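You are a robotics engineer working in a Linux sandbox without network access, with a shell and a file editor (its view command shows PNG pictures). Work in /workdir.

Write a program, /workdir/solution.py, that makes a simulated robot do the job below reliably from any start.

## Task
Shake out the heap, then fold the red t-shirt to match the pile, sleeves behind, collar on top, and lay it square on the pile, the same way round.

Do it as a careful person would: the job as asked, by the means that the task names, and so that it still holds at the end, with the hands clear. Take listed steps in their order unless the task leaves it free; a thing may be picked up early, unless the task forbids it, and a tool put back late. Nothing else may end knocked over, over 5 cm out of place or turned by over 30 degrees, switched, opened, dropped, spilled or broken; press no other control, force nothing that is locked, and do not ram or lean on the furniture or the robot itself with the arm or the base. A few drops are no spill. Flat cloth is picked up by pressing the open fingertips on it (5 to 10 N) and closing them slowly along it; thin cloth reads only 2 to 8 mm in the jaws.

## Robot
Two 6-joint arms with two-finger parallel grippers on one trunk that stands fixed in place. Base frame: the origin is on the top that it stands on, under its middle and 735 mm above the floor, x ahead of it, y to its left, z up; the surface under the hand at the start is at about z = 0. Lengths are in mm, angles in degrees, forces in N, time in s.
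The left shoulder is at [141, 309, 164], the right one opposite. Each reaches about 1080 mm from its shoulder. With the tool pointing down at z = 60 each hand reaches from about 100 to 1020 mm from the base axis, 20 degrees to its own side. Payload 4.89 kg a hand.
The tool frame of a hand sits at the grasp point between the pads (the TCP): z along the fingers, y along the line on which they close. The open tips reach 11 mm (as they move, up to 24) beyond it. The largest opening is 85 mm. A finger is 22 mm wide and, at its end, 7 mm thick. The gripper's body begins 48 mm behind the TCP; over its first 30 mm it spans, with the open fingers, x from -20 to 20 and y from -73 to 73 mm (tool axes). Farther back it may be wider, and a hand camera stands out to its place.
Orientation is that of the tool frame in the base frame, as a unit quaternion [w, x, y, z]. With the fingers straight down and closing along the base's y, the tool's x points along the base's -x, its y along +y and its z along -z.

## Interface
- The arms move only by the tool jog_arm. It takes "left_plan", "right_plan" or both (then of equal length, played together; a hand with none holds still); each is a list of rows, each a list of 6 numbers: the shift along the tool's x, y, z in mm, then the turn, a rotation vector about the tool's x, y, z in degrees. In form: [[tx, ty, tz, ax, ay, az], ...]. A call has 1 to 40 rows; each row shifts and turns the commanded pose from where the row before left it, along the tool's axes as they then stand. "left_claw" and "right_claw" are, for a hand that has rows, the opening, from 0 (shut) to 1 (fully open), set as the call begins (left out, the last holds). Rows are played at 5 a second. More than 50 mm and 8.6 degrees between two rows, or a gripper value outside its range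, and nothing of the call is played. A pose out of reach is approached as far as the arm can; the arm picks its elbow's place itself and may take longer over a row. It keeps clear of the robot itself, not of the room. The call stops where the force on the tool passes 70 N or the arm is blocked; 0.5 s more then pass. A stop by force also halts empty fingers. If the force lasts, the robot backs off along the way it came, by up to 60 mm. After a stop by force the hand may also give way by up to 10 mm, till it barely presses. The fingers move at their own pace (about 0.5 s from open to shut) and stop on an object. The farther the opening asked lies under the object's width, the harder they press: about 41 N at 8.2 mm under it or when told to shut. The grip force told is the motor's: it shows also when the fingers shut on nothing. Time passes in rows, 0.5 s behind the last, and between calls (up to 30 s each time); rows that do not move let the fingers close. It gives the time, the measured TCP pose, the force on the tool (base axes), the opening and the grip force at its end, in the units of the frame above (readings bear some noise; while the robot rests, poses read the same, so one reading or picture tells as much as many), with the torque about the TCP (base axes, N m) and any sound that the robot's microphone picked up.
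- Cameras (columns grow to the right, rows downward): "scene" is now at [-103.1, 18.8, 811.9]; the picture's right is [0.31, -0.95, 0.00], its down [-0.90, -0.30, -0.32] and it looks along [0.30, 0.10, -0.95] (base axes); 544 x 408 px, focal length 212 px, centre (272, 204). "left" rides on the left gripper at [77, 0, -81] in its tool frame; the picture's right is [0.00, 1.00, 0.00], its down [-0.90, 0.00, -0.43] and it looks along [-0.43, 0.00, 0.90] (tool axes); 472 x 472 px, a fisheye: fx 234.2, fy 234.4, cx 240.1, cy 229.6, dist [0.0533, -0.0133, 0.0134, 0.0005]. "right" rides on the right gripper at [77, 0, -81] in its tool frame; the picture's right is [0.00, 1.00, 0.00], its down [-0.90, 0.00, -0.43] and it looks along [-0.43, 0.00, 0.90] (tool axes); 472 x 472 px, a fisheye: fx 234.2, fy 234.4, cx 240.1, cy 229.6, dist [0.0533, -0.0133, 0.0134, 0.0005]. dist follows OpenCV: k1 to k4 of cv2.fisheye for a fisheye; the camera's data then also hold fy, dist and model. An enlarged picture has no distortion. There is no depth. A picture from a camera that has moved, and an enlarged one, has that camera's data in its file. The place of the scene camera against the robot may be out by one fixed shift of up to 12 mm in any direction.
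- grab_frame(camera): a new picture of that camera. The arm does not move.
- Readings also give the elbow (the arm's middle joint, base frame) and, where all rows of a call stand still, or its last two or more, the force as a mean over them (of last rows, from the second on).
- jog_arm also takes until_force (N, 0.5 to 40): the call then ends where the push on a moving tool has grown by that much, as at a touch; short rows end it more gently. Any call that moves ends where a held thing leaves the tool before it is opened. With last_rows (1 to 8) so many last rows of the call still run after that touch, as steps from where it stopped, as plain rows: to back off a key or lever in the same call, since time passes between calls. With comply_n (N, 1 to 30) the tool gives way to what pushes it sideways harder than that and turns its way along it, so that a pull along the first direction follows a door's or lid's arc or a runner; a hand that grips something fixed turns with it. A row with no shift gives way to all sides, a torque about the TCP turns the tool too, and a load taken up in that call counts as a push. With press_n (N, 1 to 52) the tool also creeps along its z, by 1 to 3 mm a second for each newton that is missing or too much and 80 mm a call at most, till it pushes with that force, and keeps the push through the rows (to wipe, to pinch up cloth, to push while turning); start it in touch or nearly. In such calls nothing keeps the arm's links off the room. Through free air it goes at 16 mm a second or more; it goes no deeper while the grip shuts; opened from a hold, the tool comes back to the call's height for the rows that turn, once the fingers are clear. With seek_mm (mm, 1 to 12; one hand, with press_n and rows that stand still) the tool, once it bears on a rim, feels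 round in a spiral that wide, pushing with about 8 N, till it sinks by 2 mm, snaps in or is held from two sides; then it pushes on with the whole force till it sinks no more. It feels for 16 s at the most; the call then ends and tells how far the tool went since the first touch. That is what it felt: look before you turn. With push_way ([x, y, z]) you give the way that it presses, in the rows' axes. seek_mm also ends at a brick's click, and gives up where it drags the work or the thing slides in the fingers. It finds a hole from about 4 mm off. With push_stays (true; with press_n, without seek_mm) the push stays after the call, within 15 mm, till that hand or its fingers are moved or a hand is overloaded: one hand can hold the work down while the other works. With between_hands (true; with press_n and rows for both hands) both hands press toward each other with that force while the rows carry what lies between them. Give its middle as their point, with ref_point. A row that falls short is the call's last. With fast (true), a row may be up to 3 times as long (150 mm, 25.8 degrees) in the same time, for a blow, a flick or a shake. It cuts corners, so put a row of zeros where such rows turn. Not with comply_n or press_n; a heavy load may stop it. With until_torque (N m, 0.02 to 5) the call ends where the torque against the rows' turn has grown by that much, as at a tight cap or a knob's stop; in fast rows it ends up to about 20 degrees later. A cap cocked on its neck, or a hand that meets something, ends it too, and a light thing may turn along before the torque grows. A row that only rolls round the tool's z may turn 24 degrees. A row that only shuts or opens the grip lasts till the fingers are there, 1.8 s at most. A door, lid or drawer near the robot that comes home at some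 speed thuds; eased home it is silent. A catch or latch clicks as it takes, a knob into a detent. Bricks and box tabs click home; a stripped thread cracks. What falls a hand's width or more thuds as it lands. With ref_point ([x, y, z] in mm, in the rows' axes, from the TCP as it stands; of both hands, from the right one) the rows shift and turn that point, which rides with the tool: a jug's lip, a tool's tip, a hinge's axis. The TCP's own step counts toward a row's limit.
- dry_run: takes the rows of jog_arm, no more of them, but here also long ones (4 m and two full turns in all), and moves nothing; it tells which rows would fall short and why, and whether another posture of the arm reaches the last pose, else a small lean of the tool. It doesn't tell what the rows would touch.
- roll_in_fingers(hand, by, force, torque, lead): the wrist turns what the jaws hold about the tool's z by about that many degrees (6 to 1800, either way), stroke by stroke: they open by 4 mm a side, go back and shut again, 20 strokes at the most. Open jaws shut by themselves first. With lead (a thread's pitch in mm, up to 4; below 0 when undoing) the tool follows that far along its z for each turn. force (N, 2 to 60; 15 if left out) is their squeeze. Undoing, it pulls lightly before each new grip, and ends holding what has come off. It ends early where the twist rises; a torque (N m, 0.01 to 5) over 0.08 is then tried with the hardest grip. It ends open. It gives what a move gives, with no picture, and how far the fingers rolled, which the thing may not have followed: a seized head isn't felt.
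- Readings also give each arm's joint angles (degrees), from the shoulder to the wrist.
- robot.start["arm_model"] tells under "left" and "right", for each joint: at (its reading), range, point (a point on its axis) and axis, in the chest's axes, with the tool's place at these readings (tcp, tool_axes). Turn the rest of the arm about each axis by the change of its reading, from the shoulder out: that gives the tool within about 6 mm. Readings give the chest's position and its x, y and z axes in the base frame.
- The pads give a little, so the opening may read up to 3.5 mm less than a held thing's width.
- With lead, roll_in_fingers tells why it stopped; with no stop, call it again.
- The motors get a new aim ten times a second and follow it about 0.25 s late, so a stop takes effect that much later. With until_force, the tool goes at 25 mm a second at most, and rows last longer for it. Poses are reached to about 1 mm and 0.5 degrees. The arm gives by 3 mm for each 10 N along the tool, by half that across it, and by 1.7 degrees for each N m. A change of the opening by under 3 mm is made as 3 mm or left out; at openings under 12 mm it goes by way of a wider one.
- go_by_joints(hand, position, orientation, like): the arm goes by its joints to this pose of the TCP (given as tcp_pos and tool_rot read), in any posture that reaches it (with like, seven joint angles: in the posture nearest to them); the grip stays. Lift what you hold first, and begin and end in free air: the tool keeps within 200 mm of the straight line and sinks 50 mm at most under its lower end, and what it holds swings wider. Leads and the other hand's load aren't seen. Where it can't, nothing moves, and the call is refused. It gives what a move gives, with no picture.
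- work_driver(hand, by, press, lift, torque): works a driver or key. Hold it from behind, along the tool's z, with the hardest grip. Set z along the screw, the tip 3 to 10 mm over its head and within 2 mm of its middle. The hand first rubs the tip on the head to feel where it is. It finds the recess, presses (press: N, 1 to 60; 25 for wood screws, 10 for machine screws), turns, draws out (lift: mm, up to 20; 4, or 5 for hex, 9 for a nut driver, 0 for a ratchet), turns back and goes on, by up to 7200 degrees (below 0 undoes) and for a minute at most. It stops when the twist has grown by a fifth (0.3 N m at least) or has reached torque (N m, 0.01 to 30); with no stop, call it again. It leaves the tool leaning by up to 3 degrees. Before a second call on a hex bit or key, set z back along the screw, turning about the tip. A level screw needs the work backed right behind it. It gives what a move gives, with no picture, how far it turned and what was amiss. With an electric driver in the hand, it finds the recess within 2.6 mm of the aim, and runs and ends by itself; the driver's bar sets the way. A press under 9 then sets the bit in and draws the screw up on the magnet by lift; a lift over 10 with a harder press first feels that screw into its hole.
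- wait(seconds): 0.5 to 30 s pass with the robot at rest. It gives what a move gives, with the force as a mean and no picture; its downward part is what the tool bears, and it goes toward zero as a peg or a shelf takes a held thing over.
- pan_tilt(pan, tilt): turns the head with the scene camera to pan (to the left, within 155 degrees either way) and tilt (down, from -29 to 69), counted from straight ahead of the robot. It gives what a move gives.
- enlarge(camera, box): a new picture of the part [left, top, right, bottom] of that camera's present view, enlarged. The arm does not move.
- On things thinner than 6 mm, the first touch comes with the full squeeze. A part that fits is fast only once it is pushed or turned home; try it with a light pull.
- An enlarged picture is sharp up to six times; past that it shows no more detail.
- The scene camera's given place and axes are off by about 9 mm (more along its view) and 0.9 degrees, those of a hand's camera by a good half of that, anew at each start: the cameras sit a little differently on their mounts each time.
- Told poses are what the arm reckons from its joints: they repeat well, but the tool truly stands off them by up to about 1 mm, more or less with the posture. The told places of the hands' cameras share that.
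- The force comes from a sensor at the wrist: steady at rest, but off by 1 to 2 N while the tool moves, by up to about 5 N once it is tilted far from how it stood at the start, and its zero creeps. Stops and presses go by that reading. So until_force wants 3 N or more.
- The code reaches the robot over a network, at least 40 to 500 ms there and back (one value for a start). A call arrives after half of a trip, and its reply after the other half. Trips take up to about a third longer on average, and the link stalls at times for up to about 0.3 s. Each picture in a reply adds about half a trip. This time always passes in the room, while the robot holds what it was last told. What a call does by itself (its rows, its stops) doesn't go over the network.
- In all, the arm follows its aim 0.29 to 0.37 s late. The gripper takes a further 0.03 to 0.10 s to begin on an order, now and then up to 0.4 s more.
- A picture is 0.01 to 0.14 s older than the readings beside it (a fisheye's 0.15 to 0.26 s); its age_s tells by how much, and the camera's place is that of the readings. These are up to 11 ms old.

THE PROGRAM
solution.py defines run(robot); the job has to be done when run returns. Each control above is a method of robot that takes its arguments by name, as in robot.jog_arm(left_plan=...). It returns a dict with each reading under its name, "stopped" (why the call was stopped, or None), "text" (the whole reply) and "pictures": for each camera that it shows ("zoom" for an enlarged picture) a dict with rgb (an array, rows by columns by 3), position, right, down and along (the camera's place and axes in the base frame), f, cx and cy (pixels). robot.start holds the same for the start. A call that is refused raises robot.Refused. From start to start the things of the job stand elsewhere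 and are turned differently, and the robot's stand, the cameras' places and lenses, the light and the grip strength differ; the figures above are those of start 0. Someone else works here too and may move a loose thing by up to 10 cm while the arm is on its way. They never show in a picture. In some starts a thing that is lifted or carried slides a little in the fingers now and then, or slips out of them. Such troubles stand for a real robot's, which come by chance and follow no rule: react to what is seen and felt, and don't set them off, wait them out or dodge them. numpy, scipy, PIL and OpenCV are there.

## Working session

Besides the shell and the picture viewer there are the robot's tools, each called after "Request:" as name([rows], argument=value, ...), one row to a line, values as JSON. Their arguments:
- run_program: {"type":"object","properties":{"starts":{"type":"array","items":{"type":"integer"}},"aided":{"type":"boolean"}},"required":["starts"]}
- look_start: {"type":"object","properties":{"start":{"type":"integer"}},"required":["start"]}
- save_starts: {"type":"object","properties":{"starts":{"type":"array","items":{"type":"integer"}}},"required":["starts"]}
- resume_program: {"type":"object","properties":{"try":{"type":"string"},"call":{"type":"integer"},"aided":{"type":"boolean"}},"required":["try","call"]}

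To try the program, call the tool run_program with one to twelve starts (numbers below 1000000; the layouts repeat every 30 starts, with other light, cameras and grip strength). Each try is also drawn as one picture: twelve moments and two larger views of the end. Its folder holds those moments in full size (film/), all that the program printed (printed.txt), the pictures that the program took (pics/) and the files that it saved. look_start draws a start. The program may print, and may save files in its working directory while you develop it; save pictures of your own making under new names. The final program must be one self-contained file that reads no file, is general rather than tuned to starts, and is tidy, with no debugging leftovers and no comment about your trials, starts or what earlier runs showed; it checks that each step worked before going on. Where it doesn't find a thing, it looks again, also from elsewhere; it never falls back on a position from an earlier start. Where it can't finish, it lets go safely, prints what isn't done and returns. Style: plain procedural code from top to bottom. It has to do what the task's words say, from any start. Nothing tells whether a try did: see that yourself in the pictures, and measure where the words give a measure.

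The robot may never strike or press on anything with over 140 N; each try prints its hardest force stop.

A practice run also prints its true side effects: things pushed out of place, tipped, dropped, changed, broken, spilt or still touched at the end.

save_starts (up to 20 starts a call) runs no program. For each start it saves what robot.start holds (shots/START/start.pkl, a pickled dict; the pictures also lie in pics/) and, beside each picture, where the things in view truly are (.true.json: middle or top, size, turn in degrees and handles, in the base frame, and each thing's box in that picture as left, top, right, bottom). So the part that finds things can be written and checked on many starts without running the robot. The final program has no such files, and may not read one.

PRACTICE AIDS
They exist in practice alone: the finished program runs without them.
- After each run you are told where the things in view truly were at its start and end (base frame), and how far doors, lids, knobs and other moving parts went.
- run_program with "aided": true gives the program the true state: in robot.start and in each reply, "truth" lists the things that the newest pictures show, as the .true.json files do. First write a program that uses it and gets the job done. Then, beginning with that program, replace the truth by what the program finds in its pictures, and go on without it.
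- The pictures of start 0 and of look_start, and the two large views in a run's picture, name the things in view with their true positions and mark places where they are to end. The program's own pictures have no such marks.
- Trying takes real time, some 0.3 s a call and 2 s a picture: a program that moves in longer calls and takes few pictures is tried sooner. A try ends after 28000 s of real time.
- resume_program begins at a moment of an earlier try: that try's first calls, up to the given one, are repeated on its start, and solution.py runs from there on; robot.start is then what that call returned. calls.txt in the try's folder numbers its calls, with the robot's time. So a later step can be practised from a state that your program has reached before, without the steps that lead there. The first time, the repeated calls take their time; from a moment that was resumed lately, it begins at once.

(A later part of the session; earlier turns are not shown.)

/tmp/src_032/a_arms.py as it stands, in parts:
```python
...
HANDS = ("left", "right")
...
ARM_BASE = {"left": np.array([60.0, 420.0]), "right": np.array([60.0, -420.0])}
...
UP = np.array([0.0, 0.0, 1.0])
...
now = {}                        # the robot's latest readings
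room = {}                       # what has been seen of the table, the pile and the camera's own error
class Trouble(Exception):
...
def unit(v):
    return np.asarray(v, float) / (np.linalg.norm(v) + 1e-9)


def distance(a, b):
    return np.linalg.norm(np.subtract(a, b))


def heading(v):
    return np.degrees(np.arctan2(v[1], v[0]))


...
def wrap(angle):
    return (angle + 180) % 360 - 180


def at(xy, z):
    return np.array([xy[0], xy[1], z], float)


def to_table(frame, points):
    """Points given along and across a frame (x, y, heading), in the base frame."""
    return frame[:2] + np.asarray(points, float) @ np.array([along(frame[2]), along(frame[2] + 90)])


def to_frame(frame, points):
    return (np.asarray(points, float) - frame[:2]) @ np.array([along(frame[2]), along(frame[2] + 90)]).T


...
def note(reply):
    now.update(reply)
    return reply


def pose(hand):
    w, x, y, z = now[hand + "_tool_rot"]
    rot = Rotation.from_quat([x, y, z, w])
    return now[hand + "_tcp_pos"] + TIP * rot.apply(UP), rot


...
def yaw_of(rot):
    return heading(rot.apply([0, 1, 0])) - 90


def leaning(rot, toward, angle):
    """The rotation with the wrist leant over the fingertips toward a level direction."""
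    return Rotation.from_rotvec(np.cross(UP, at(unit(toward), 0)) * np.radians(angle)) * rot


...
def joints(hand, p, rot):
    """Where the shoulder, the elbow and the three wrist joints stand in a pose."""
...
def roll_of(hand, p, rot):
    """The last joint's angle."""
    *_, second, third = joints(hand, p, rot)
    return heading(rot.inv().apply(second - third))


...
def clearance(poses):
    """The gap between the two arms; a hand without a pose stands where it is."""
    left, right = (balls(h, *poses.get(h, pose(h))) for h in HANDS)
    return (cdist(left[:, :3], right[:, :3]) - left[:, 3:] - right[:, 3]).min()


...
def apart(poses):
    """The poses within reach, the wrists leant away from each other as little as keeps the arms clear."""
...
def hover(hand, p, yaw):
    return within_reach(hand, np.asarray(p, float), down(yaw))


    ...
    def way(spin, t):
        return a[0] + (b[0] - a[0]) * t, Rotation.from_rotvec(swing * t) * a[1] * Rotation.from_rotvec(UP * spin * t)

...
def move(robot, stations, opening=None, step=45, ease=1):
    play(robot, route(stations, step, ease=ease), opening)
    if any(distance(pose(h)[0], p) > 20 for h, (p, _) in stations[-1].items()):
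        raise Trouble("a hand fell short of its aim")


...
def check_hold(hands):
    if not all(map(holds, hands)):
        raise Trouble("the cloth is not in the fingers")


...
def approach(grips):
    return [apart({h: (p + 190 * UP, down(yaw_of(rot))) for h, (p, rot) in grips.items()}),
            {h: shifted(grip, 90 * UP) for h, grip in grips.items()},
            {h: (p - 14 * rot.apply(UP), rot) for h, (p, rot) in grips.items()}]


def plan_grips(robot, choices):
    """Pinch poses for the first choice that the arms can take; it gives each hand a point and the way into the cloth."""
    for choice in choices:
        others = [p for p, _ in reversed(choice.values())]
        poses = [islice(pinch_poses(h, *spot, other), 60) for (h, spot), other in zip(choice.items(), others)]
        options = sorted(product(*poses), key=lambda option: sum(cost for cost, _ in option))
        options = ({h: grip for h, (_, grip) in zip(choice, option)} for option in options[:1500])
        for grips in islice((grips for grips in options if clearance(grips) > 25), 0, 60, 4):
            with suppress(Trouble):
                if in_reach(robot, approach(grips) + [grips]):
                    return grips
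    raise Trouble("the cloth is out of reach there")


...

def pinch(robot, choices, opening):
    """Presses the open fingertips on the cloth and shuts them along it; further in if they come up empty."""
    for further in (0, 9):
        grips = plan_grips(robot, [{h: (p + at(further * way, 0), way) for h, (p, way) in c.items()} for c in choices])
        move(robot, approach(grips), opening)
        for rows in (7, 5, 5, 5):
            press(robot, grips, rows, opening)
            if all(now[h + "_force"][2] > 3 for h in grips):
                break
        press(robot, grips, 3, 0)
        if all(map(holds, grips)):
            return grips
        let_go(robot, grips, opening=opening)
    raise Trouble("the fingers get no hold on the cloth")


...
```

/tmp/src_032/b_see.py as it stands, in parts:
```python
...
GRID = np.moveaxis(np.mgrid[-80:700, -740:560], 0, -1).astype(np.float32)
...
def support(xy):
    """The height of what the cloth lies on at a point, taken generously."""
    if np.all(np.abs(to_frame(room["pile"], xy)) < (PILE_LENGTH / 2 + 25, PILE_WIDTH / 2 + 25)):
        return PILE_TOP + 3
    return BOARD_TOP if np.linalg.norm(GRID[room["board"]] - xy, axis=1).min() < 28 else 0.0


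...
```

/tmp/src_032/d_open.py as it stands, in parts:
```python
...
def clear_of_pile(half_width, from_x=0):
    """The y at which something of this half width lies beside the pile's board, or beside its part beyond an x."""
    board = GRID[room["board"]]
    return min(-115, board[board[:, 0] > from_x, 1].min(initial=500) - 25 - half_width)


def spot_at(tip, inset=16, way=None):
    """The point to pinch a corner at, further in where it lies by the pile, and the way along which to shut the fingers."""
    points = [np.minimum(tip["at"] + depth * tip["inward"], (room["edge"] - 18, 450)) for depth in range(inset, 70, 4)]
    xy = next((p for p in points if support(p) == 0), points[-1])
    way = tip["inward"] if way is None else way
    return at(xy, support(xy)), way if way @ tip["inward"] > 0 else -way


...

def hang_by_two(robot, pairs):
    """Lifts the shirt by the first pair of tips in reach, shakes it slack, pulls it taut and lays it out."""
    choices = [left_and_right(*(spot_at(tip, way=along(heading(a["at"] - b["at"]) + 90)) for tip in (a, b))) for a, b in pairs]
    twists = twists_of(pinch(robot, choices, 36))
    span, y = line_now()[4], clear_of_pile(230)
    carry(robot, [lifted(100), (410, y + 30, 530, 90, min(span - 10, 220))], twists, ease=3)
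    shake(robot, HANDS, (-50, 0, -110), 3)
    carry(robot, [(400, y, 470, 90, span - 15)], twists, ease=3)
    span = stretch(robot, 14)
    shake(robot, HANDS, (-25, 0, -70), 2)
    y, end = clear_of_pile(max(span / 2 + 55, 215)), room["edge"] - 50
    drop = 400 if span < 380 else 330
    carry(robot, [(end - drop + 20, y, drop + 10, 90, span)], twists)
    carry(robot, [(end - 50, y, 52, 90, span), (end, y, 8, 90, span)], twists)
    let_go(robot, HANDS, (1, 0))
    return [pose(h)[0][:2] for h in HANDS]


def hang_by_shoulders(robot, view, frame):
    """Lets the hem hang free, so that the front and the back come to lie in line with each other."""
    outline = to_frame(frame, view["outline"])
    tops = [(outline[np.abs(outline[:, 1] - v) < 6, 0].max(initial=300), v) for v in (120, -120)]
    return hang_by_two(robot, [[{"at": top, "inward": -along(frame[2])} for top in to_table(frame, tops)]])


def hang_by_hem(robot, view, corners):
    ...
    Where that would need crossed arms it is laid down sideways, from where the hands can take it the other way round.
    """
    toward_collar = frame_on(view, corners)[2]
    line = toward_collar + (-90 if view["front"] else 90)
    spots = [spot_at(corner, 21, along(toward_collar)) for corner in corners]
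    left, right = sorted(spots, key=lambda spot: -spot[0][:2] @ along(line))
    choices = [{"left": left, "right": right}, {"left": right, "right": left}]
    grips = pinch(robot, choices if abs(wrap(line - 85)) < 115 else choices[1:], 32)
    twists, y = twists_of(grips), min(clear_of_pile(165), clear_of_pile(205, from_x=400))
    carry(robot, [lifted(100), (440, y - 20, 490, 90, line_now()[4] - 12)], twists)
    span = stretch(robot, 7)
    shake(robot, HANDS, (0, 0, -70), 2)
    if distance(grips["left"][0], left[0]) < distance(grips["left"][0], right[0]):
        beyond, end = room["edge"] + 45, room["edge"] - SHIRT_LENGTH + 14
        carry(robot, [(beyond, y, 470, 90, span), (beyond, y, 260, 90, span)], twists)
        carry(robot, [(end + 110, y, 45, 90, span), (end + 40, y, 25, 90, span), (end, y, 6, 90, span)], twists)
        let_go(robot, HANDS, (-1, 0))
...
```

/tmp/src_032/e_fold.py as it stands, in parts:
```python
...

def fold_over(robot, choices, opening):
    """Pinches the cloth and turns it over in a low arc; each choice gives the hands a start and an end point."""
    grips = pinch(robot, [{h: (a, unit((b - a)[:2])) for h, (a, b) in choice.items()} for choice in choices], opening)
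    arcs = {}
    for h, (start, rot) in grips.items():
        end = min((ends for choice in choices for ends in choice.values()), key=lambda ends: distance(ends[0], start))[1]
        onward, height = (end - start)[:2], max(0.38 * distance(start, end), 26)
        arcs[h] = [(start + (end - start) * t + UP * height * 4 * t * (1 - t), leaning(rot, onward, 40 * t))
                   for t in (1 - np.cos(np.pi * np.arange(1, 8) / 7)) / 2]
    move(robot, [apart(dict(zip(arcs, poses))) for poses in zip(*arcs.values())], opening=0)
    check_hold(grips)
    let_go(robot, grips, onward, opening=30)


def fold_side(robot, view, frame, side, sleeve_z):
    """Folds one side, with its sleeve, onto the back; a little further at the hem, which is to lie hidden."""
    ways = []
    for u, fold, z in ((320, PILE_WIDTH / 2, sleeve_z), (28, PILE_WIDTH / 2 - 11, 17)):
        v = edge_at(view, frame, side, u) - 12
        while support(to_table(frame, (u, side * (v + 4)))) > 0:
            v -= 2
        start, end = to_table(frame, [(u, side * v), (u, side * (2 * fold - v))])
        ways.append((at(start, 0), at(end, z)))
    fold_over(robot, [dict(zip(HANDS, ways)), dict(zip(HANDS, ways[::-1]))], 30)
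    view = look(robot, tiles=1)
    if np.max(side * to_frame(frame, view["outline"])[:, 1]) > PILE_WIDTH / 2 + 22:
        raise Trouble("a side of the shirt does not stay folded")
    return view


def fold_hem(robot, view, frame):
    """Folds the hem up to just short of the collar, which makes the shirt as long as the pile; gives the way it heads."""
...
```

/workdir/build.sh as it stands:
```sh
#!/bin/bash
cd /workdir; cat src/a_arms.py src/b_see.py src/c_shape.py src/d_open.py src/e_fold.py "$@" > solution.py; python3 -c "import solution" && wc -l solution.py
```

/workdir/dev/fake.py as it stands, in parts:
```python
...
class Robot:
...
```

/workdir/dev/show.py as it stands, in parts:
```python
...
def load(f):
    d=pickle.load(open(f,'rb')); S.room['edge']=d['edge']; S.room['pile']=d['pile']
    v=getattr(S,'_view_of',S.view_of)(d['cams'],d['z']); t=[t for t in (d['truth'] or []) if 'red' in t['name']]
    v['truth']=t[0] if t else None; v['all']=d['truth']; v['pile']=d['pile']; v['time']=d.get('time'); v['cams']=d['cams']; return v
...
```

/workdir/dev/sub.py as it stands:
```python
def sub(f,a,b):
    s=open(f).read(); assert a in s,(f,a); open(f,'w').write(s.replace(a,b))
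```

View /tmp/t.png

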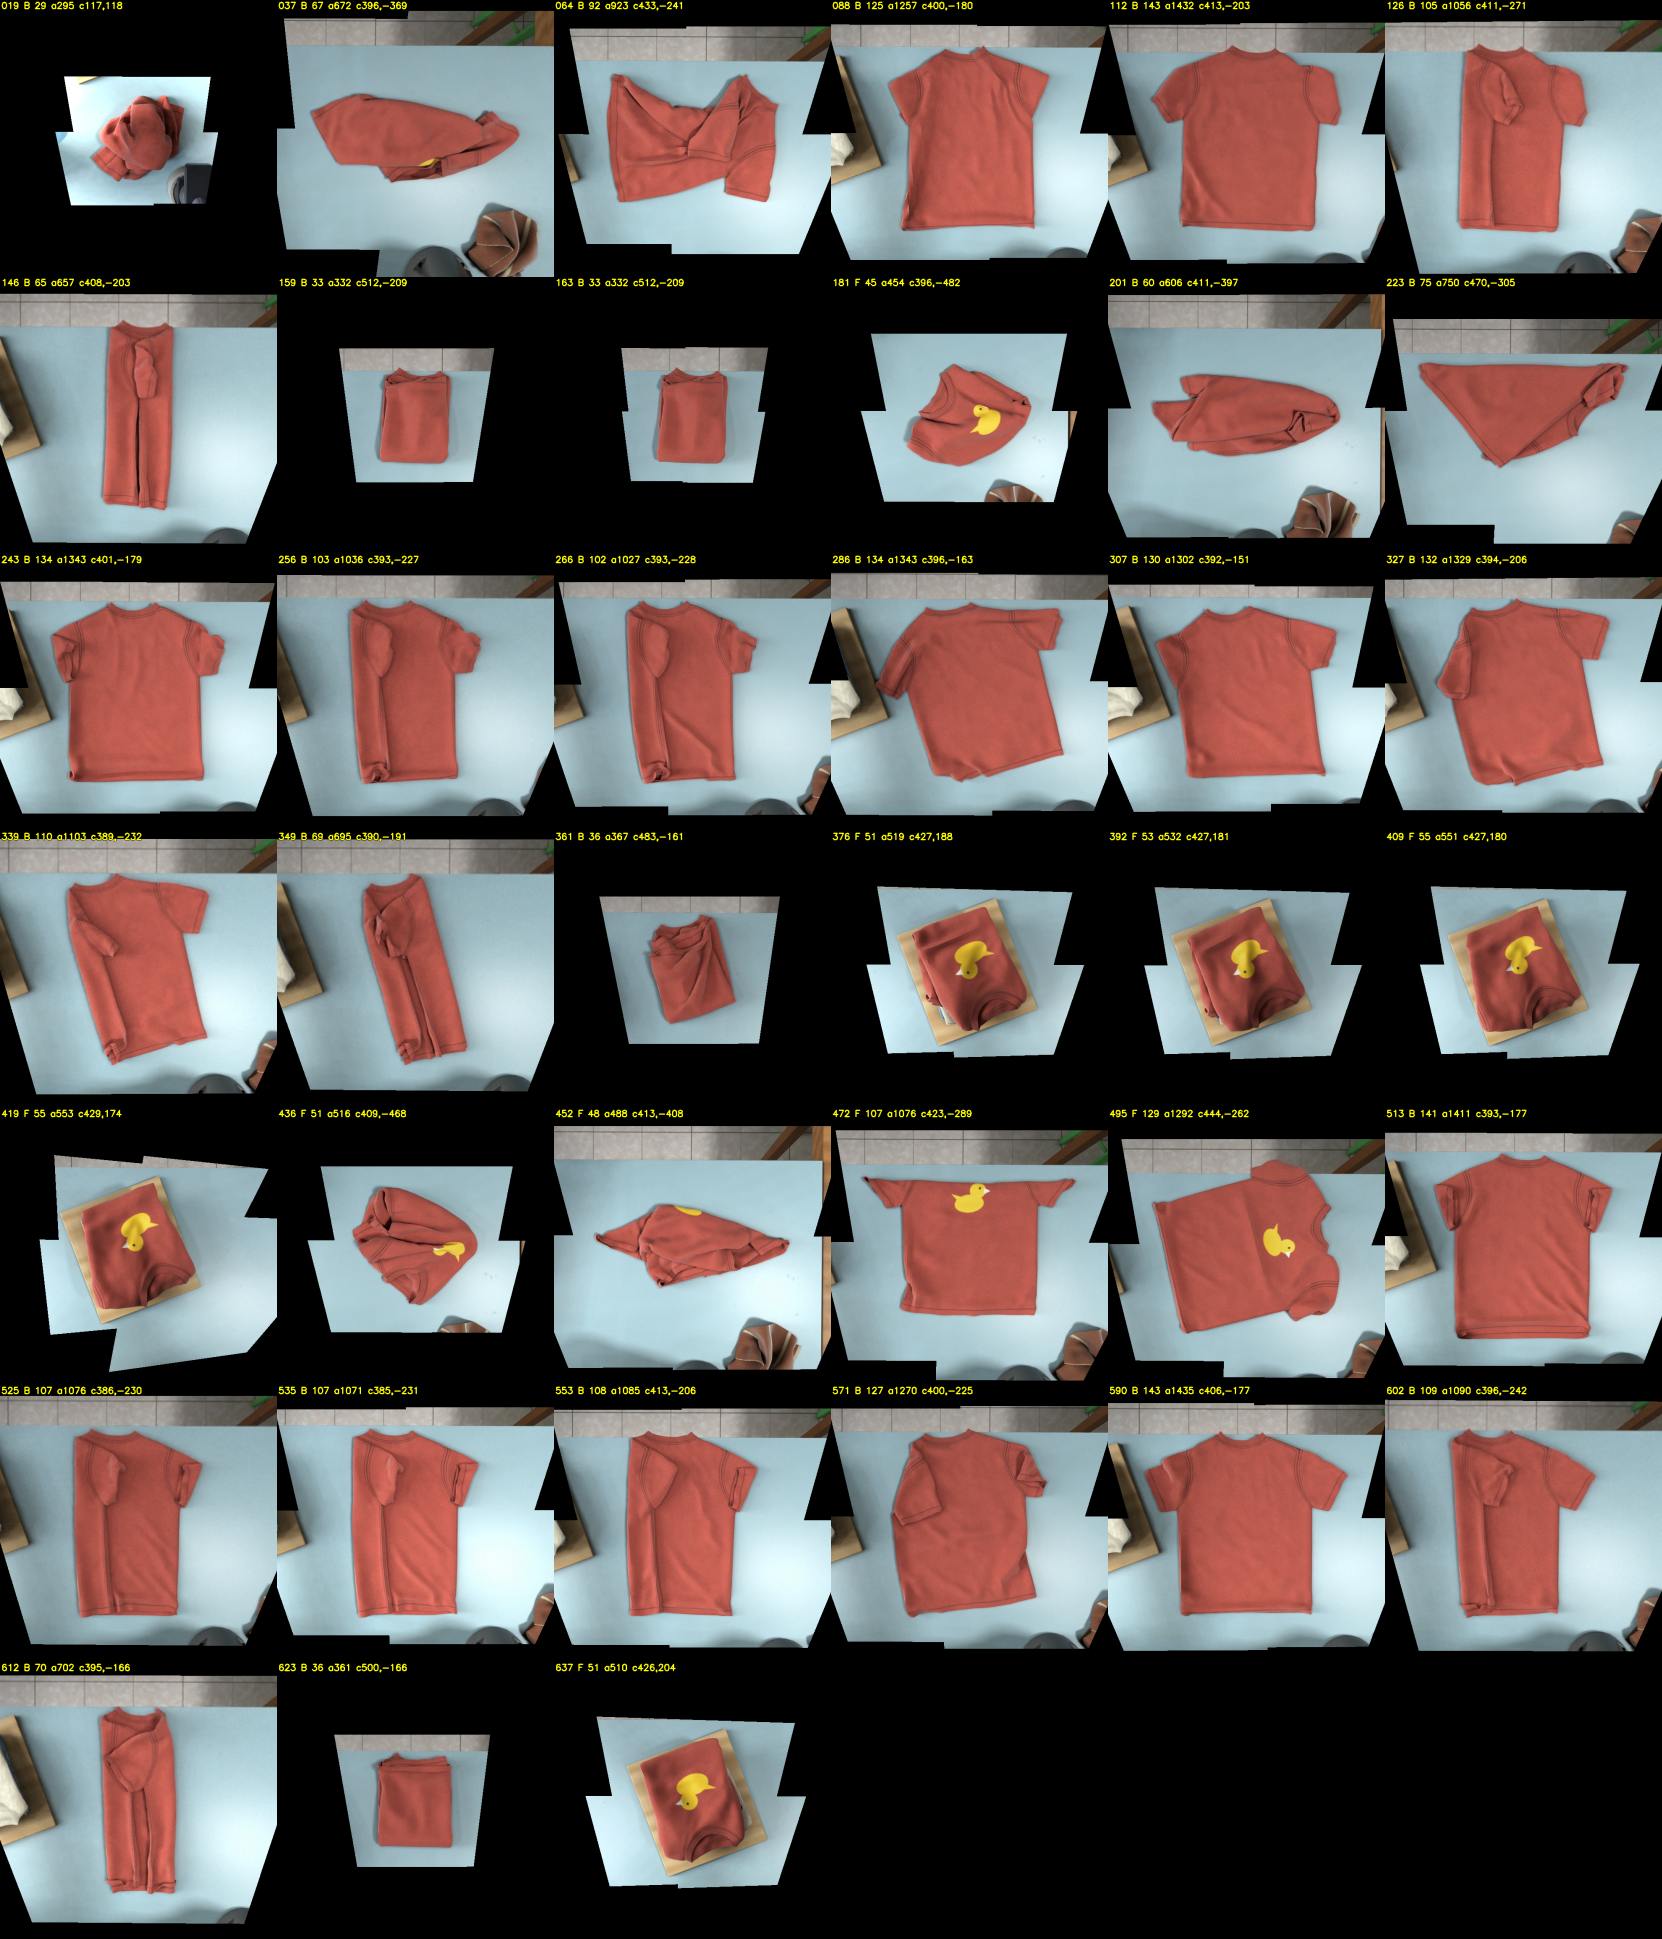

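```bash
cd /workdir; cat > /tmp/fk7.py <<'E'
import sys,os
sys.path.insert(0,'/workdir'); sys.path.insert(0,'/workdir/dev'); os.chdir('/tmp/fk')
import numpy as np, fake, solution as S
def desc(P):
    out=[]
    for h in S.HANDS:
        p,r=P[h]; f=r.apply(S.UP); J=S.joints(h,p,r)
        out.append('%s p%s wrist-lean(x %3.0f y %3.0f) close %4.0f roll %4.0f'%(h[0],np.round(p).astype(int).tolist(),-np.degrees(np.arcsin(f[0])),-np.degrees(np.arcsin(f[1])),S.heading(r.apply([0,1,0]))%180,S.roll_of(h,p,r)))
    return ' | '.join(out)+' gap %.0f'%S.clearance(P)
pg=S.plan_grips; lg=S.let_go
def plan(*a,**k):
    g=pg(*a,**k); print('   grip',desc(g)); return g
def let_go(*a,**k):
    print('   end ',desc({h:S.pose(h) for h in S.HANDS})); lg(*a,**k)
S.plan_grips=plan; S.let_go=let_go
S.look=lambda *a,**k:{'outline':np.array([[400,y]])}
for y in map(int,sys.argv[1].split(',')):
  for e in map(int,sys.argv[2].split(',')):
    rb=fake.Robot(19,[]); S.room.clear(); S.note(rb.start)
    S.room.update({'edge':622,'pile':rb.pile,'board':np.all(np.abs(S.to_frame(rb.board,S.GRID))<(140,125),-1)})
    fr=np.array([192.,y,0]); v={'outline':S.to_table(fr,[(320,-e),(28,-157)])}
    S.move(rb,[{"left": S.hover("left",(540,260,350),-10),"right":S.hover("right",(477,-190,375),0)}],40)
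    print('y',y,'sleeve',e)
    try: S.fold_side(rb,v,fr,-1,36)
    except S.Trouble as t: print('   TROUBLE',t)
E
python3 /tmp/fk7.py -115,-145,-177,-205 195,245
```

```text
   !! left scene 0 [360. 477. 300.] [ 306.  416. -114.  -38.]
y -115 sleeve 195
   grip l p[512, -298, 0] wrist-lean(x  -0 y   0) close   90 roll   49 | r p[220, -260, 2] wrist-lean(x  10 y  -0) close   90 roll   -7 gap 84
   end  l p[512, -121, 36] wrist-lean(x  -0 y  40) close   90 roll   33 | r p[220, -137, 17] wrist-lean(x  10 y  39) close   90 roll  -59 gap 73
   !! left scene 0 [360. 477. 300.] [ 306.  416. -114.  -38.]
y -115 sleeve 245
   grip l p[512, -348, 2] wrist-lean(x -10 y   0) close   90 roll   53 | r p[220, -260, 2] wrist-lean(x  10 y  -0) close   90 roll   -7 gap 41
   end  l p[512, -71, 36] wrist-lean(x -10 y  39) close   90 roll   35 | r p[220, -137, 17] wrist-lean(x  10 y  39) close   90 roll  -59 gap 59
   !! left scene 0 [360. 477. 300.] [ 306.  416. -114.  -38.]
y -145 sleeve 195
   grip l p[512, -328, 1] wrist-lean(x  -5 y   0) close   90 roll   51 | r p[220, -290, 3] wrist-lean(x  15 y  -0) close   90 roll    1 gap 43
   end  l p[512, -151, 36] wrist-lean(x  -5 y  40) close   90 roll   39 | r p[220, -167, 17] wrist-lean(x  15 y  38) close   90 roll  -56 gap 41
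   !! left scene 0 [360. 477. 300.] [ 306.  416. -114.  -38.]
y -145 sleeve 245
   grip l p[512, -378, 2] wrist-lean(x  -7 y   7) close   45 roll    7 | r p[220, -290, 3] wrist-lean(x  15 y  -0) close   90 roll    1 gap 33
   end  l p[512, -101, 36] wrist-lean(x  -7 y  47) close   37 roll   -8 | r p[220, -167, 17] wrist-lean(x  15 y  38) close   90 roll  -56 gap 77
   !! left scene 0 [360. 477. 300.] [ 306.  416. -114.  -38.]
y -177 sleeve 195
   grip l p[512, -360, 2] wrist-lean(x -10 y   3) close   75 roll   38 | r p[220, -322, 4] wrist-lean(x  19 y  -5) close   75 roll   -1 gap 27
   end  l p[512, -183, 36] wrist-lean(x -10 y  42) close   71 roll   31 | r p[220, -199, 17] wrist-lean(x  19 y  32) close   71 roll  -64 gap 42
   !! left scene 0 [360. 477. 300.] [ 306.  416. -114.  -38.]
y -177 sleeve 245
   grip l p[512, -410, 5] wrist-lean(x -12 y  21) close   30 roll   -7 | r p[220, -322, 4] wrist-lean(x  20 y  -0) close   90 roll    8 gap 28
   end  l p[512, -133, 36] wrist-lean(x  -5 y  45) close   31 roll  -14 | r p[220, -199, 17] wrist-lean(x  20 y  37) close   90 roll  -52 gap 70
   !! left scene 0 [360. 477. 300.] [ 306.  416. -114.  -38.]
y -205 sleeve 195
   grip l p[512, -388, 3] wrist-lean(x -11 y  11) close   45 roll    8 | r p[220, -350, 4] wrist-lean(x  20 y  -0) close   90 roll   15 gap 29
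   end  l p[512, -211, 36] wrist-lean(x  -7 y  42) close   42 roll    4 | r p[220, -227, 17] wrist-lean(x  20 y  37) close   90 roll  -50 gap 33
   !! left scene 0 [360. 477. 300.] [ 306.  416. -114.  -38.]
y -205 sleeve 245
   grip l p[512, -438, 5] wrist-lean(x -12 y  21) close   30 roll   -6 | r p[220, -350, 4] wrist-lean(x  20 y  -0) close   90 roll   15 gap 29
   end  l p[512, -161, 36] wrist-lean(x  -5 y  44) close   31 roll  -11 | r p[220, -227, 17] wrist-lean(x  20 y  37) close   90 roll  -50 gap 73
```

```bash
cd /workdir; cat > /tmp/ch.py <<'E'
import sys; sys.path.insert(0,'/workdir/dev')
from sub import sub
f='src/a_arms.py'
sub(f,'def plan_grips(robot, choices):','def plan_grips(robot, choices, sequel):')
sub(f,'approach(grips) + [grips]):','approach(grips) + [grips] + sequel(grips)):')
sub(f,'''def pinch(robot, choices, opening):
    """Presses the open fingertips on the cloth and shuts them along it; further in if they come up empty."""
    for further in (0, 9):
        grips = plan_grips(robot, [{h: (p + at(further * way, 0), way) for h, (p, way) in c.items()} for c in choices])
''','''def pinch(robot, choices, opening, sequel=lambda grips: []):
    """Presses the open fingertips on the cloth and shuts them along it; further in if they come up empty.

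    The grips are chosen so that the stations that `sequel` makes of them are in reach too.
    """
    for further in (0, 9):
        spots = [{h: (p + at(further * way, 0), way) for h, (p, way) in choice.items()} for choice in choices]
        grips = plan_grips(robot, spots, sequel)
''')
f='src/e_fold.py'
s=open(f).read(); a=s.index('def fold_over('); b=s.index('def fold_side(')
s=s[:a]+'''def fold_over(robot, choices, opening):
    """Pinches the cloth and turns it over in a low arc; each choice gives the hands a start and an end point."""
    ways = [way for choice in choices for way in choice.values()]

    def arc(start, rot):
        end = min(ways, key=lambda way: distance(way[0], start))[1]
        height = max(0.38 * distance(start, end), 26)
        return [(start + (end - start) * t + UP * height * 4 * t * (1 - t), leaning(rot, (end - start)[:2], 40 * t))
                for t in (1 - np.cos(np.pi * np.arange(1, 8) / 7)) / 2]

    def stations(grips):
        return [apart(dict(zip(grips, poses))) for poses in zip(*(arc(*grip) for grip in grips.values()))]

    spots = [{h: (start, unit((end - start)[:2])) for h, (start, end) in choice.items()} for choice in choices]
    move(robot, stations(pinch(robot, spots, opening, stations)), opening=0)
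    check_hold(HANDS)
    let_go(robot, HANDS, (ways[0][1] - ways[0][0])[:2], opening=30)


def easy_to_pinch(xy):
    """Whether a point lies on the bare table where either hand gets at it upright."""
    return support(xy) == 0 and max(distance(xy, base) for base in ARM_BASE.values()) < 895


'''+s[b:]
open(f,'w').write(s)
sub(f,'''        while support(to_table(frame, (u, side * (v + 4)))) > 0:
''','''        while v > 140 and not easy_to_pinch(to_table(frame, (u, side * (v + 4)))):
''')
f='src/d_open.py'
sub(f,'''    y, end = clear_of_pile(max(span / 2 + 55, 215)), room["edge"] - 50
''','''    y, end = beside_pile() if spread else clear_of_pile(max(span / 2 + 55, 215)), room["edge"] - 50
''')
sub(f,'def hang_by_two(robot, pairs):','def hang_by_two(robot, pairs, spread=False):')
sub(f,'for top in to_table(frame, tops)]])','for top in to_table(frame, tops)]], spread=True)')
sub(f,'min(clear_of_pile(165), clear_of_pile(205, from_x=400))','beside_pile()')
sub(f,'def spot_at(','''def beside_pile():
    """The y at which the spread shirt lies, its body and its sleeves clear of the pile."""
    return min(clear_of_pile(165), clear_of_pile(205, from_x=400))


def spot_at(''')
E
python3 /tmp/ch.py; cat > src/z_dry.py <<'E'

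# ---- dry-run probe
def run(robot):
    note(robot.start)
    T={t['name']:t for t in robot.start['truth']}
    g=lambda n:next(np.r_[t['centre'][:2],t['yaw']-90] for m,t in T.items() if n in m)
    room.update({'edge':622,'pile':g('cream'),'board':np.all(np.abs(to_frame(g('board'),GRID))<(140,125),-1)})
    move(robot,[{"left": hover("left",(540,260,350),-10),"right":hover("right",(477,-190,375),0)}],40)
    y=beside_pile(); log=open('log.txt','w'); print('pile',room['pile'],'y',y,file=log)
    def desc(P):
        return ' | '.join('%s %s lean(%.0f,%.0f) yaw %.0f roll %.0f'%(h[0],np.round(P[h][0][:2]).astype(int).tolist(),*(-np.degrees(np.arcsin(P[h][1].apply(UP)[:2]))),wrap(yaw_of(P[h][1])),roll_of(h,*P[h])) for h in HANDS)+' gap %.0f'%clearance(P)
    class R:
        Refused=robot.Refused
        def dry_run(s,**k):
            r=robot.dry_run(**k)
            if 'fall short' in r['text']: print('      X',last[0],'\n        ',r['text'][:420].replace('\n',' '),file=log)
            return r
    last=['']; global in_reach,pinch
    _ir=in_reach
    def in_reach(rb,st):
        last[0]=desc(st[3]); return _ir(rb,st)
    class Done(Exception): pass
    def pinch(rb,choices,opening,sequel):
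        print('   ok',desc(plan_grips(rb,choices,sequel)),file=log,flush=True); raise Done
    for side,e,x,a,dy in ((-1,190,192,0,0),(-1,245,192,0,0),(-1,215,200,-3,-5),(-1,215,184,3,-5),(-1,200,178,0,0),(1,230,192,0,0),(0,0,192,0,0)):
        fr=np.array([x,y+dy,a]); print('side',side,'e',e,'x',x,'a',a,'t',now['time'],file=log)
        try:
            if side: fold_side(R(),{'outline':to_table(fr,[(320,side*e),(28,side*157)])},fr,side,36)
            else: fold_hem(R(),{'outline':to_table(fr,[(u,v) for u in np.arange(0,429,2) for v in (-85,85)]+[(0,v) for v in range(-85,86,2)])},fr)
        except Done: pass
        except Trouble as t: print('   TROUBLE',t,file=log,flush=True)
    log.close()
E
./build.sh src/z_dry.py; python3 - <<'E'
import json,glob
for k in (19,8,4,24,23,18,28,0):
    print(k,[t['name'] for t in json.load(open(f'/workdir/shots/{k}/pics/000_scene.true.json'))['things']])
E
grep -n "truth" src/z_dbg.py | head -5
```

```text
1116 solution.py
19 ['red t-shirt', 'folded cream t-shirt', 'folded blue t-shirt', 'linen board']
8 ['red t-shirt', 'folded cream t-shirt', 'folded blue t-shirt', 'linen board']
4 ['red t-shirt', 'folded cream t-shirt', 'folded blue t-shirt', 'linen board']
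24 ['red t-shirt', 'folded cream t-shirt', 'folded blue t-shirt', 'linen board']
23 ['red t-shirt', 'folded cream t-shirt', 'folded blue t-shirt', 'linen board']
18 ['red t-shirt', 'folded cream t-shirt', 'folded blue t-shirt', 'linen board']
28 ['red t-shirt', 'folded cream t-shirt', 'folded blue t-shirt', 'linen board']
0 ['red t-shirt', 'folded cream t-shirt', 'folded blue t-shirt', 'linen board']
7:    t=[t for t in now.get('truth',[]) if 'red' in t['name']]
15:    pickle.dump({'cams':[{k:x for k,x in p.items()} for p in pictures],'z':z,'truth':now.get('truth'),'edge':room['edge'],'pile':room.get('pile'),'time':now['time']},open(f"view{DBG['n']:02d}.pkl",'wb'))
32:_wrap('find_pile',after=lambda r,*a:_say('pile',np.round(room['pile'],1),[(t['centre'],t['yaw']-90) for t in now.get('truth',[]) if 'cream' in t['name']]))
```

```bash
cd /workdir; echo "    raise RuntimeError('probe only')" >> src/z_dry.py; ./build.sh src/z_dry.py
```

```text
1117 solution.py
```

Request:
run_program(starts=[19,8,4,18,0], aided=true)

```text
start 19: the program crashed; ended at 6 s after 11 calls; force stops 0; side effects: none; picture: runs/033_start19/film.png
truly, at the start (base frame, mm): red t-shirt middle [117.0, 111.0, 32.0], its own corners (two of the hem, then the upper outer ends) [[196.0, 115.0, 1.0], [124.0, 106.0, 1.0], [68.0, 209.0, 1.0], [172.0, 34.0, 1.0]], the middle of its top edge [33.0, 133.0, 5.0], 21% lying open; folded cream t-shirt middle [419.0, 190.0, 41.0], turned 112.0 degrees; folded blue t-shirt middle [417.0, 198.0, 20.0], turned 110.0 degrees; linen board middle [419.0, 195.0, 5.0], turned 111.0 degrees
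truly, at the end (base frame, mm): red t-shirt middle [117.0, 111.0, 32.0], its own corners (two of the hem, then the upper outer ends) [[196.0, 115.0, 1.0], [124.0, 106.0, 1.0], [68.0, 209.0, 1.0], [172.0, 34.0, 1.0]], the middle of its top edge [33.0, 133.0, 5.0], 21% lying open; folded cream t-shirt middle [419.0, 190.0, 41.0], turned 112.0 degrees; folded blue t-shirt middle [417.0, 198.0, 20.0], turned 110.0 degrees; linen board middle [419.0, 195.0, 5.0], turned 111.0 degrees
Traceback (most recent call last):
  File "solution.py", line 1117, in run
    raise RuntimeError('probe only')
RuntimeError: probe only

start 8: the program crashed; ended at 6 s after 11 calls; force stops 0; side effects: none; picture: runs/033_start8/film.png
truly, at the start (base frame, mm): red t-shirt middle [117.0, 111.0, 32.0], its own corners (two of the hem, then the upper outer ends) [[196.0, 115.0, 1.0], [124.0, 106.0, 1.0], [68.0, 209.0, 1.0], [172.0, 34.0, 1.0]], the middle of its top edge [33.0, 133.0, 5.0], 21% lying open; folded cream t-shirt middle [439.0, 182.0, 41.0], turned 99.0 degrees; folded blue t-shirt middle [437.0, 185.0, 20.0], turned 96.0 degrees; linen board middle [439.0, 187.0, 5.0], turned 97.0 degrees
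truly, at the end (base frame, mm): red t-shirt middle [117.0, 111.0, 32.0], its own corners (two of the hem, then the upper outer ends) [[196.0, 115.0, 1.0], [124.0, 106.0, 1.0], [68.0, 209.0, 1.0], [172.0, 34.0, 1.0]], the middle of its top edge [33.0, 133.0, 5.0], 21% lying open; folded cream t-shirt middle [439.0, 182.0, 41.0], turned 99.0 degrees; folded blue t-shirt middle [437.0, 185.0, 20.0], turned 96.0 degrees; linen board middle [439.0, 187.0, 5.0], turned 97.0 degrees
Traceback (most recent call last):
  File "solution.py", line 1117, in run
    raise RuntimeError('probe only')
RuntimeError: probe only

start 4: the program crashed; ended at 5 s after 8 calls; force stops 0; side effects: none; picture: runs/033_start4/film.png
truly, at the start (base frame, mm): red t-shirt middle [123.0, 129.0, 32.0], its own corners (two of the hem, then the upper outer ends) [[44.0, 125.0, 1.0], [116.0, 134.0, 1.0], [172.0, 31.0, 1.0], [68.0, 206.0, 1.0]], the middle of its top edge [207.0, 107.0, 5.0], 21% lying open; folded cream t-shirt middle [384.0, 213.0, 41.0], turned 81.0 degrees; folded blue t-shirt middle [387.0, 226.0, 20.0], turned 78.0 degrees; linen board middle [386.0, 217.0, 5.0], turned 79.0 degrees
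truly, at the end (base frame, mm): red t-shirt middle [123.0, 129.0, 32.0], its own corners (two of the hem, then the upper outer ends) [[44.0, 125.0, 1.0], [116.0, 134.0, 1.0], [172.0, 31.0, 1.0], [68.0, 206.0, 1.0]], the middle of its top edge [207.0, 107.0, 5.0], 21% lying open; folded cream t-shirt middle [384.0, 213.0, 41.0], turned 81.0 degrees; folded blue t-shirt middle [387.0, 226.0, 20.0], turned 78.0 degrees; linen board middle [386.0, 217.0, 5.0], turned 79.0 degrees
Traceback (most recent call last):
  File "solution.py", line 1117, in run
    raise RuntimeError('probe only')
RuntimeError: probe only

start 18: the program crashed; ended at 6 s after 8 calls; force stops 0; side effects: none; picture: runs/033_start18/film.png
truly, at the start (base frame, mm): red t-shirt middle [123.0, 129.0, 32.0], its own corners (two of the hem, then the upper outer ends) [[44.0, 125.0, 1.0], [116.0, 134.0, 1.0], [172.0, 31.0, 1.0], [68.0, 206.0, 1.0]], the middle of its top edge [207.0, 107.0, 5.0], 21% lying open; folded cream t-shirt middle [445.0, 220.0, 41.0], turned 84.0 degrees; folded blue t-shirt middle [448.0, 234.0, 20.0], turned 81.0 degrees; linen board middle [447.0, 225.0, 5.0], turned 82.0 degrees
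truly, at the end (base frame, mm): red t-shirt middle [123.0, 129.0, 32.0], its own corners (two of the hem, then the upper outer ends) [[44.0, 125.0, 1.0], [116.0, 134.0, 1.0], [172.0, 31.0, 1.0], [68.0, 206.0, 1.0]], the middle of its top edge [207.0, 107.0, 5.0], 21% lying open; folded cream t-shirt middle [445.0, 220.0, 41.0], turned 84.0 degrees; folded blue t-shirt middle [448.0, 234.0, 20.0], turned 81.0 degrees; linen board middle [447.0, 225.0, 5.0], turned 82.0 degrees
Traceback (most recent call last):
  File "solution.py", line 1117, in run
    raise RuntimeError('probe only')
RuntimeError: probe only

start 0: the program crashed; ended at 5 s after 8 calls; force stops 0; side effects: none; picture: runs/033_start0/film.png
truly, at the start (base frame, mm): red t-shirt middle [117.0, 111.0, 32.0], its own corners (two of the hem, then the upper outer ends) [[196.0, 115.0, 1.0], [124.0, 106.0, 1.0], [68.0, 209.0, 1.0], [172.0, 34.0, 1.0]], the middle of its top edge [33.0, 133.0, 5.0], 21% lying open; folded cream t-shirt middle [419.0, 274.0, 41.0], turned 81.0 degrees; folded blue t-shirt middle [422.0, 287.0, 20.0], turned 78.0 degrees; linen board middle [421.0, 278.0, 5.0], turned 79.0 degrees
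truly, at the end (base frame, mm): red t-shirt middle [117.0, 111.0, 32.0], its own corners (two of the hem, then the upper outer ends) [[196.0, 115.0, 1.0], [124.0, 106.0, 1.0], [68.0, 209.0, 1.0], [172.0, 34.0, 1.0]], the middle of its top edge [33.0, 133.0, 5.0], 21% lying open; folded cream t-shirt middle [419.0, 274.0, 41.0], turned 81.0 degrees; folded blue t-shirt middle [422.0, 287.0, 20.0], turned 78.0 degrees; linen board middle [421.0, 278.0, 5.0], turned 79.0 degrees
Traceback (most recent call last):
  File "solution.py", line 1117, in run
    raise RuntimeError('probe only')
RuntimeError: probe only
```

```bash
cd /workdir; ./build.sh; for k in 19 8 4 18 0; do cat runs/033_start$k/log.txt; echo; done
```

```text
1084 solution.py
pile [419. 190.  22.] y -175.0
side -1 e 190 x 192 a 0 t 2.5
   ok l [512, -347] lean(-4,2) yaw -30 roll 21 | r [220, -320] lean(20,-0) yaw 0 roll 8 gap 35
side -1 e 245 x 192 a 0 t 2.5
   ok l [512, -348] lean(-4,2) yaw -30 roll 21 | r [220, -320] lean(20,-0) yaw 0 roll 8 gap 34
side -1 e 215 x 200 a -3 t 2.5
      X l [512, -348] lean(-10,1) yaw -3 roll 50 | r [220, -326] lean(19,-6) yaw -18 roll -1 gap 33 
         right hand would fall short: row 6, 7, 8, 9 (row 6: the arm would meet the robot's body; short by 37.0 mm and 0.0 degrees; another posture of the arm reaches the last pose)
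   ok l [512, -348] lean(-8,5) yaw -33 roll 19 | r [220, -326] lean(20,-1) yaw -3 roll 7 gap 33
side -1 e 215 x 184 a 3 t 2.5
   ok l [513, -346] lean(-4,2) yaw -27 roll 24 | r [220, -323] lean(20,1) yaw 3 roll 10 gap 35
side -1 e 200 x 178 a 0 t 2.5
      X l [498, -355] lean(-4,2) yaw -30 roll 22 | r [206, -320] lean(20,-0) yaw 0 roll 8 gap 33 
         right hand would fall short: row 7 (row 7: the arm would meet the robot's body; short by 13.0 mm and 0.0 degrees; another posture of the arm reaches the last pose)
      X l [498, -355] lean(-4,2) yaw -30 roll 22 | r [206, -320] lean(24,-6) yaw -15 roll -0 gap 34 
         right hand would fall short: row 6, 7, 8 (row 6: the arm would meet the robot's body; short by 22.0 mm and 0.0 degrees; another posture of the arm reaches the last pose)
   ok l [498, -355] lean(-4,2) yaw -30 roll 22 | r [206, -320] lean(17,10) yaw 30 roll 26 gap 33
side 1 e 230 x 192 a 0 t 2.5
   ok l [512, 43] lean(-0,-0) yaw 0 roll 27 | r [220, -30] lean(-0,-0) yaw 0 roll -49 gap 134
side 0 e 0 x 192 a 0 t 2.5
   ok l [209, -114] lean(-0,15) yaw -89 roll -32 | r [209, -236] lean(-0,10) yaw 91 roll 63 gap 29

pile [439. 182.   9.] y -173.0
side -1 e 190 x 192 a 0 t 3.0
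   ok l [512, -347] lean(-10,3) yaw -15 roll 37 | r [220, -318] lean(14,4) yaw 15 roll 18 gap 29
side -1 e 245 x 192 a 0 t 3.0
   ok l [512, -348] lean(-10,0) yaw 0 roll 53 | r [220, -318] lean(13,7) yaw 30 roll 29 gap 28
side -1 e 215 x 200 a -3 t 3.0
      X l [512, -348] lean(-10,1) yaw -3 roll 50 | r [220, -324] lean(19,-6) yaw -18 roll -2 gap 32 
         right hand would fall short: row 6, 7, 8, 9 (row 6: the arm would meet the robot's body; short by 36.0 mm and 0.0 degrees; another posture of the arm reaches the last pose)
   ok l [512, -348] lean(-8,5) yaw -33 roll 19 | r [220, -324] lean(20,-1) yaw -3 roll 7 gap 32
side -1 e 215 x 184 a 3 t 3.0
   ok l [513, -346] lean(-4,2) yaw -27 roll 24 | r [220, -321] lean(20,1) yaw 3 roll 10 gap 34
side -1 e 200 x 178 a 0 t 3.0
      X l [498, -355] lean(-4,2) yaw -30 roll 22 | r [206, -318] lean(20,-0) yaw 0 roll 8 gap 32 
         right hand would fall short: row 7 (row 7: the arm would meet the robot's body; short by 11.0 mm and 0.0 degrees; another posture of the arm reaches the last pose)
      X l [498, -355] lean(-4,2) yaw -30 roll 22 | r [206, -318] lean(24,-6) yaw -15 roll -1 gap 33 
         right hand would fall short: row 7 (row 7: the arm would meet the robot's body; short by 11.0 mm and 0.0 degrees; another posture of the arm reaches the last pose)
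   ok l [498, -355] lean(-4,2) yaw -30 roll 22 | r [206, -318] lean(17,10) yaw 30 roll 25 gap 33
side 1 e 230 x 192 a 0 t 3.0
   ok l [512, 37] lean(-0,-0) yaw 0 roll 27 | r [220, -28] lean(-0,-0) yaw 0 roll -49 gap 131
side 0 e 0 x 192 a 0 t 3.0
   ok l [209, -112] lean(-0,15) yaw -89 roll -32 | r [209, -234] lean(-0,10) yaw 91 roll 62 gap 29

pile [384. 213.  -9.] y -162.0
side -1 e 190 x 192 a 0 t 2.7
   ok l [512, -340] lean(-5,0) yaw 0 roll 52 | r [220, -307] lean(15,-0) yaw 0 roll 5 gap 46
side -1 e 245 x 192 a 0 t 2.7
   ok l [512, -347] lean(-10,3) yaw -15 roll 37 | r [220, -307] lean(15,-0) yaw 0 roll 5 gap 30
side -1 e 215 x 200 a -3 t 2.7
   ok l [511, -349] lean(-10,1) yaw -3 roll 50 | r [220, -313] lean(13,7) yaw 27 roll 25 gap 25
side -1 e 215 x 184 a 3 t 2.7
   ok l [514, -347] lean(-10,-1) yaw 3 roll 56 | r [220, -310] lean(14,5) yaw 18 roll 18 gap 25
side -1 e 200 x 178 a 0 t 2.7
   ok l [498, -350] lean(-5,1) yaw -15 roll 37 | r [206, -307] lean(20,-0) yaw 0 roll 5 gap 26
side 1 e 230 x 192 a 0 t 2.7
   ok l [512, 38] lean(-0,-0) yaw 0 roll 27 | r [220, -17] lean(-0,-0) yaw 0 roll -50 gap 127
side 0 e 0 x 192 a 0 t 2.7
   ok l [209, -101] lean(-0,15) yaw -89 roll -33 | r [209, -223] lean(-0,10) yaw 91 roll 60 gap 29

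pile [445. 220.  -6.] y -148.0
side -1 e 190 x 192 a 0 t 3.4
   ok l [512, -326] lean(-5,0) yaw 0 roll 51 | r [220, -293] lean(15,-0) yaw 0 roll 2 gap 45
side -1 e 245 x 192 a 0 t 3.4
   ok l [512, -347] lean(-4,2) yaw -30 roll 21 | r [220, -293] lean(15,-0) yaw 0 roll 2 gap 46
side -1 e 215 x 200 a -3 t 3.4
   ok l [510, -349] lean(-10,3) yaw -18 roll 34 | r [220, -299] lean(15,-1) yaw -3 roll 1 gap 27
side -1 e 215 x 184 a 3 t 3.4
   ok l [514, -339] lean(-5,1) yaw -12 roll 39 | r [220, -296] lean(15,1) yaw 3 roll 5 gap 46
side -1 e 200 x 178 a 0 t 3.4
   ok l [498, -336] lean(-5,0) yaw 0 roll 52 | r [206, -293] lean(14,4) yaw 15 roll 12 gap 43
side 1 e 230 x 192 a 0 t 3.4
   ok l [512, 56] lean(-0,-0) yaw 0 roll 25 | r [220, -3] lean(-0,-0) yaw 0 roll -52 gap 126
side 0 e 0 x 192 a 0 t 3.4
   ok l [209, -87] lean(-0,10) yaw -89 roll -33 | r [209, -209] lean(-0,5) yaw 91 roll 62 gap 31

pile [419. 274.  -9.] y -115
side -1 e 190 x 192 a 0 t 2.5
   ok l [512, -293] lean(-0,0) yaw 0 roll 48 | r [220, -260] lean(10,-0) yaw 0 roll -7 gap 85
side -1 e 245 x 192 a 0 t 2.5
   ok l [512, -348] lean(-10,0) yaw 0 roll 53 | r [220, -260] lean(10,-0) yaw 0 roll -7 gap 41
side -1 e 215 x 200 a -3 t 2.5
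   ok l [509, -339] lean(-5,0) yaw -3 roll 49 | r [220, -266] lean(15,-1) yaw -3 roll -7 gap 36
side -1 e 215 x 184 a 3 t 2.5
   ok l [514, -306] lean(-0,-0) yaw 3 roll 52 | r [220, -263] lean(10,1) yaw 3 roll -4 gap 86
side -1 e 200 x 178 a 0 t 2.5
   ok l [498, -303] lean(-0,0) yaw 0 roll 50 | r [206, -260] lean(15,-0) yaw 0 roll -6 gap 62
side 1 e 230 x 192 a 0 t 2.5
   ok l [512, 99] lean(-0,-0) yaw 0 roll 21 | r [220, 30] lean(-0,-0) yaw 0 roll -54 gap 125
side 0 e 0 x 192 a 0 t 2.5
   ok l [209, -54] lean(-0,5) yaw -89 roll -34 | r [209, -176] lean(0,-0) yaw 91 roll 60 gap 31
```

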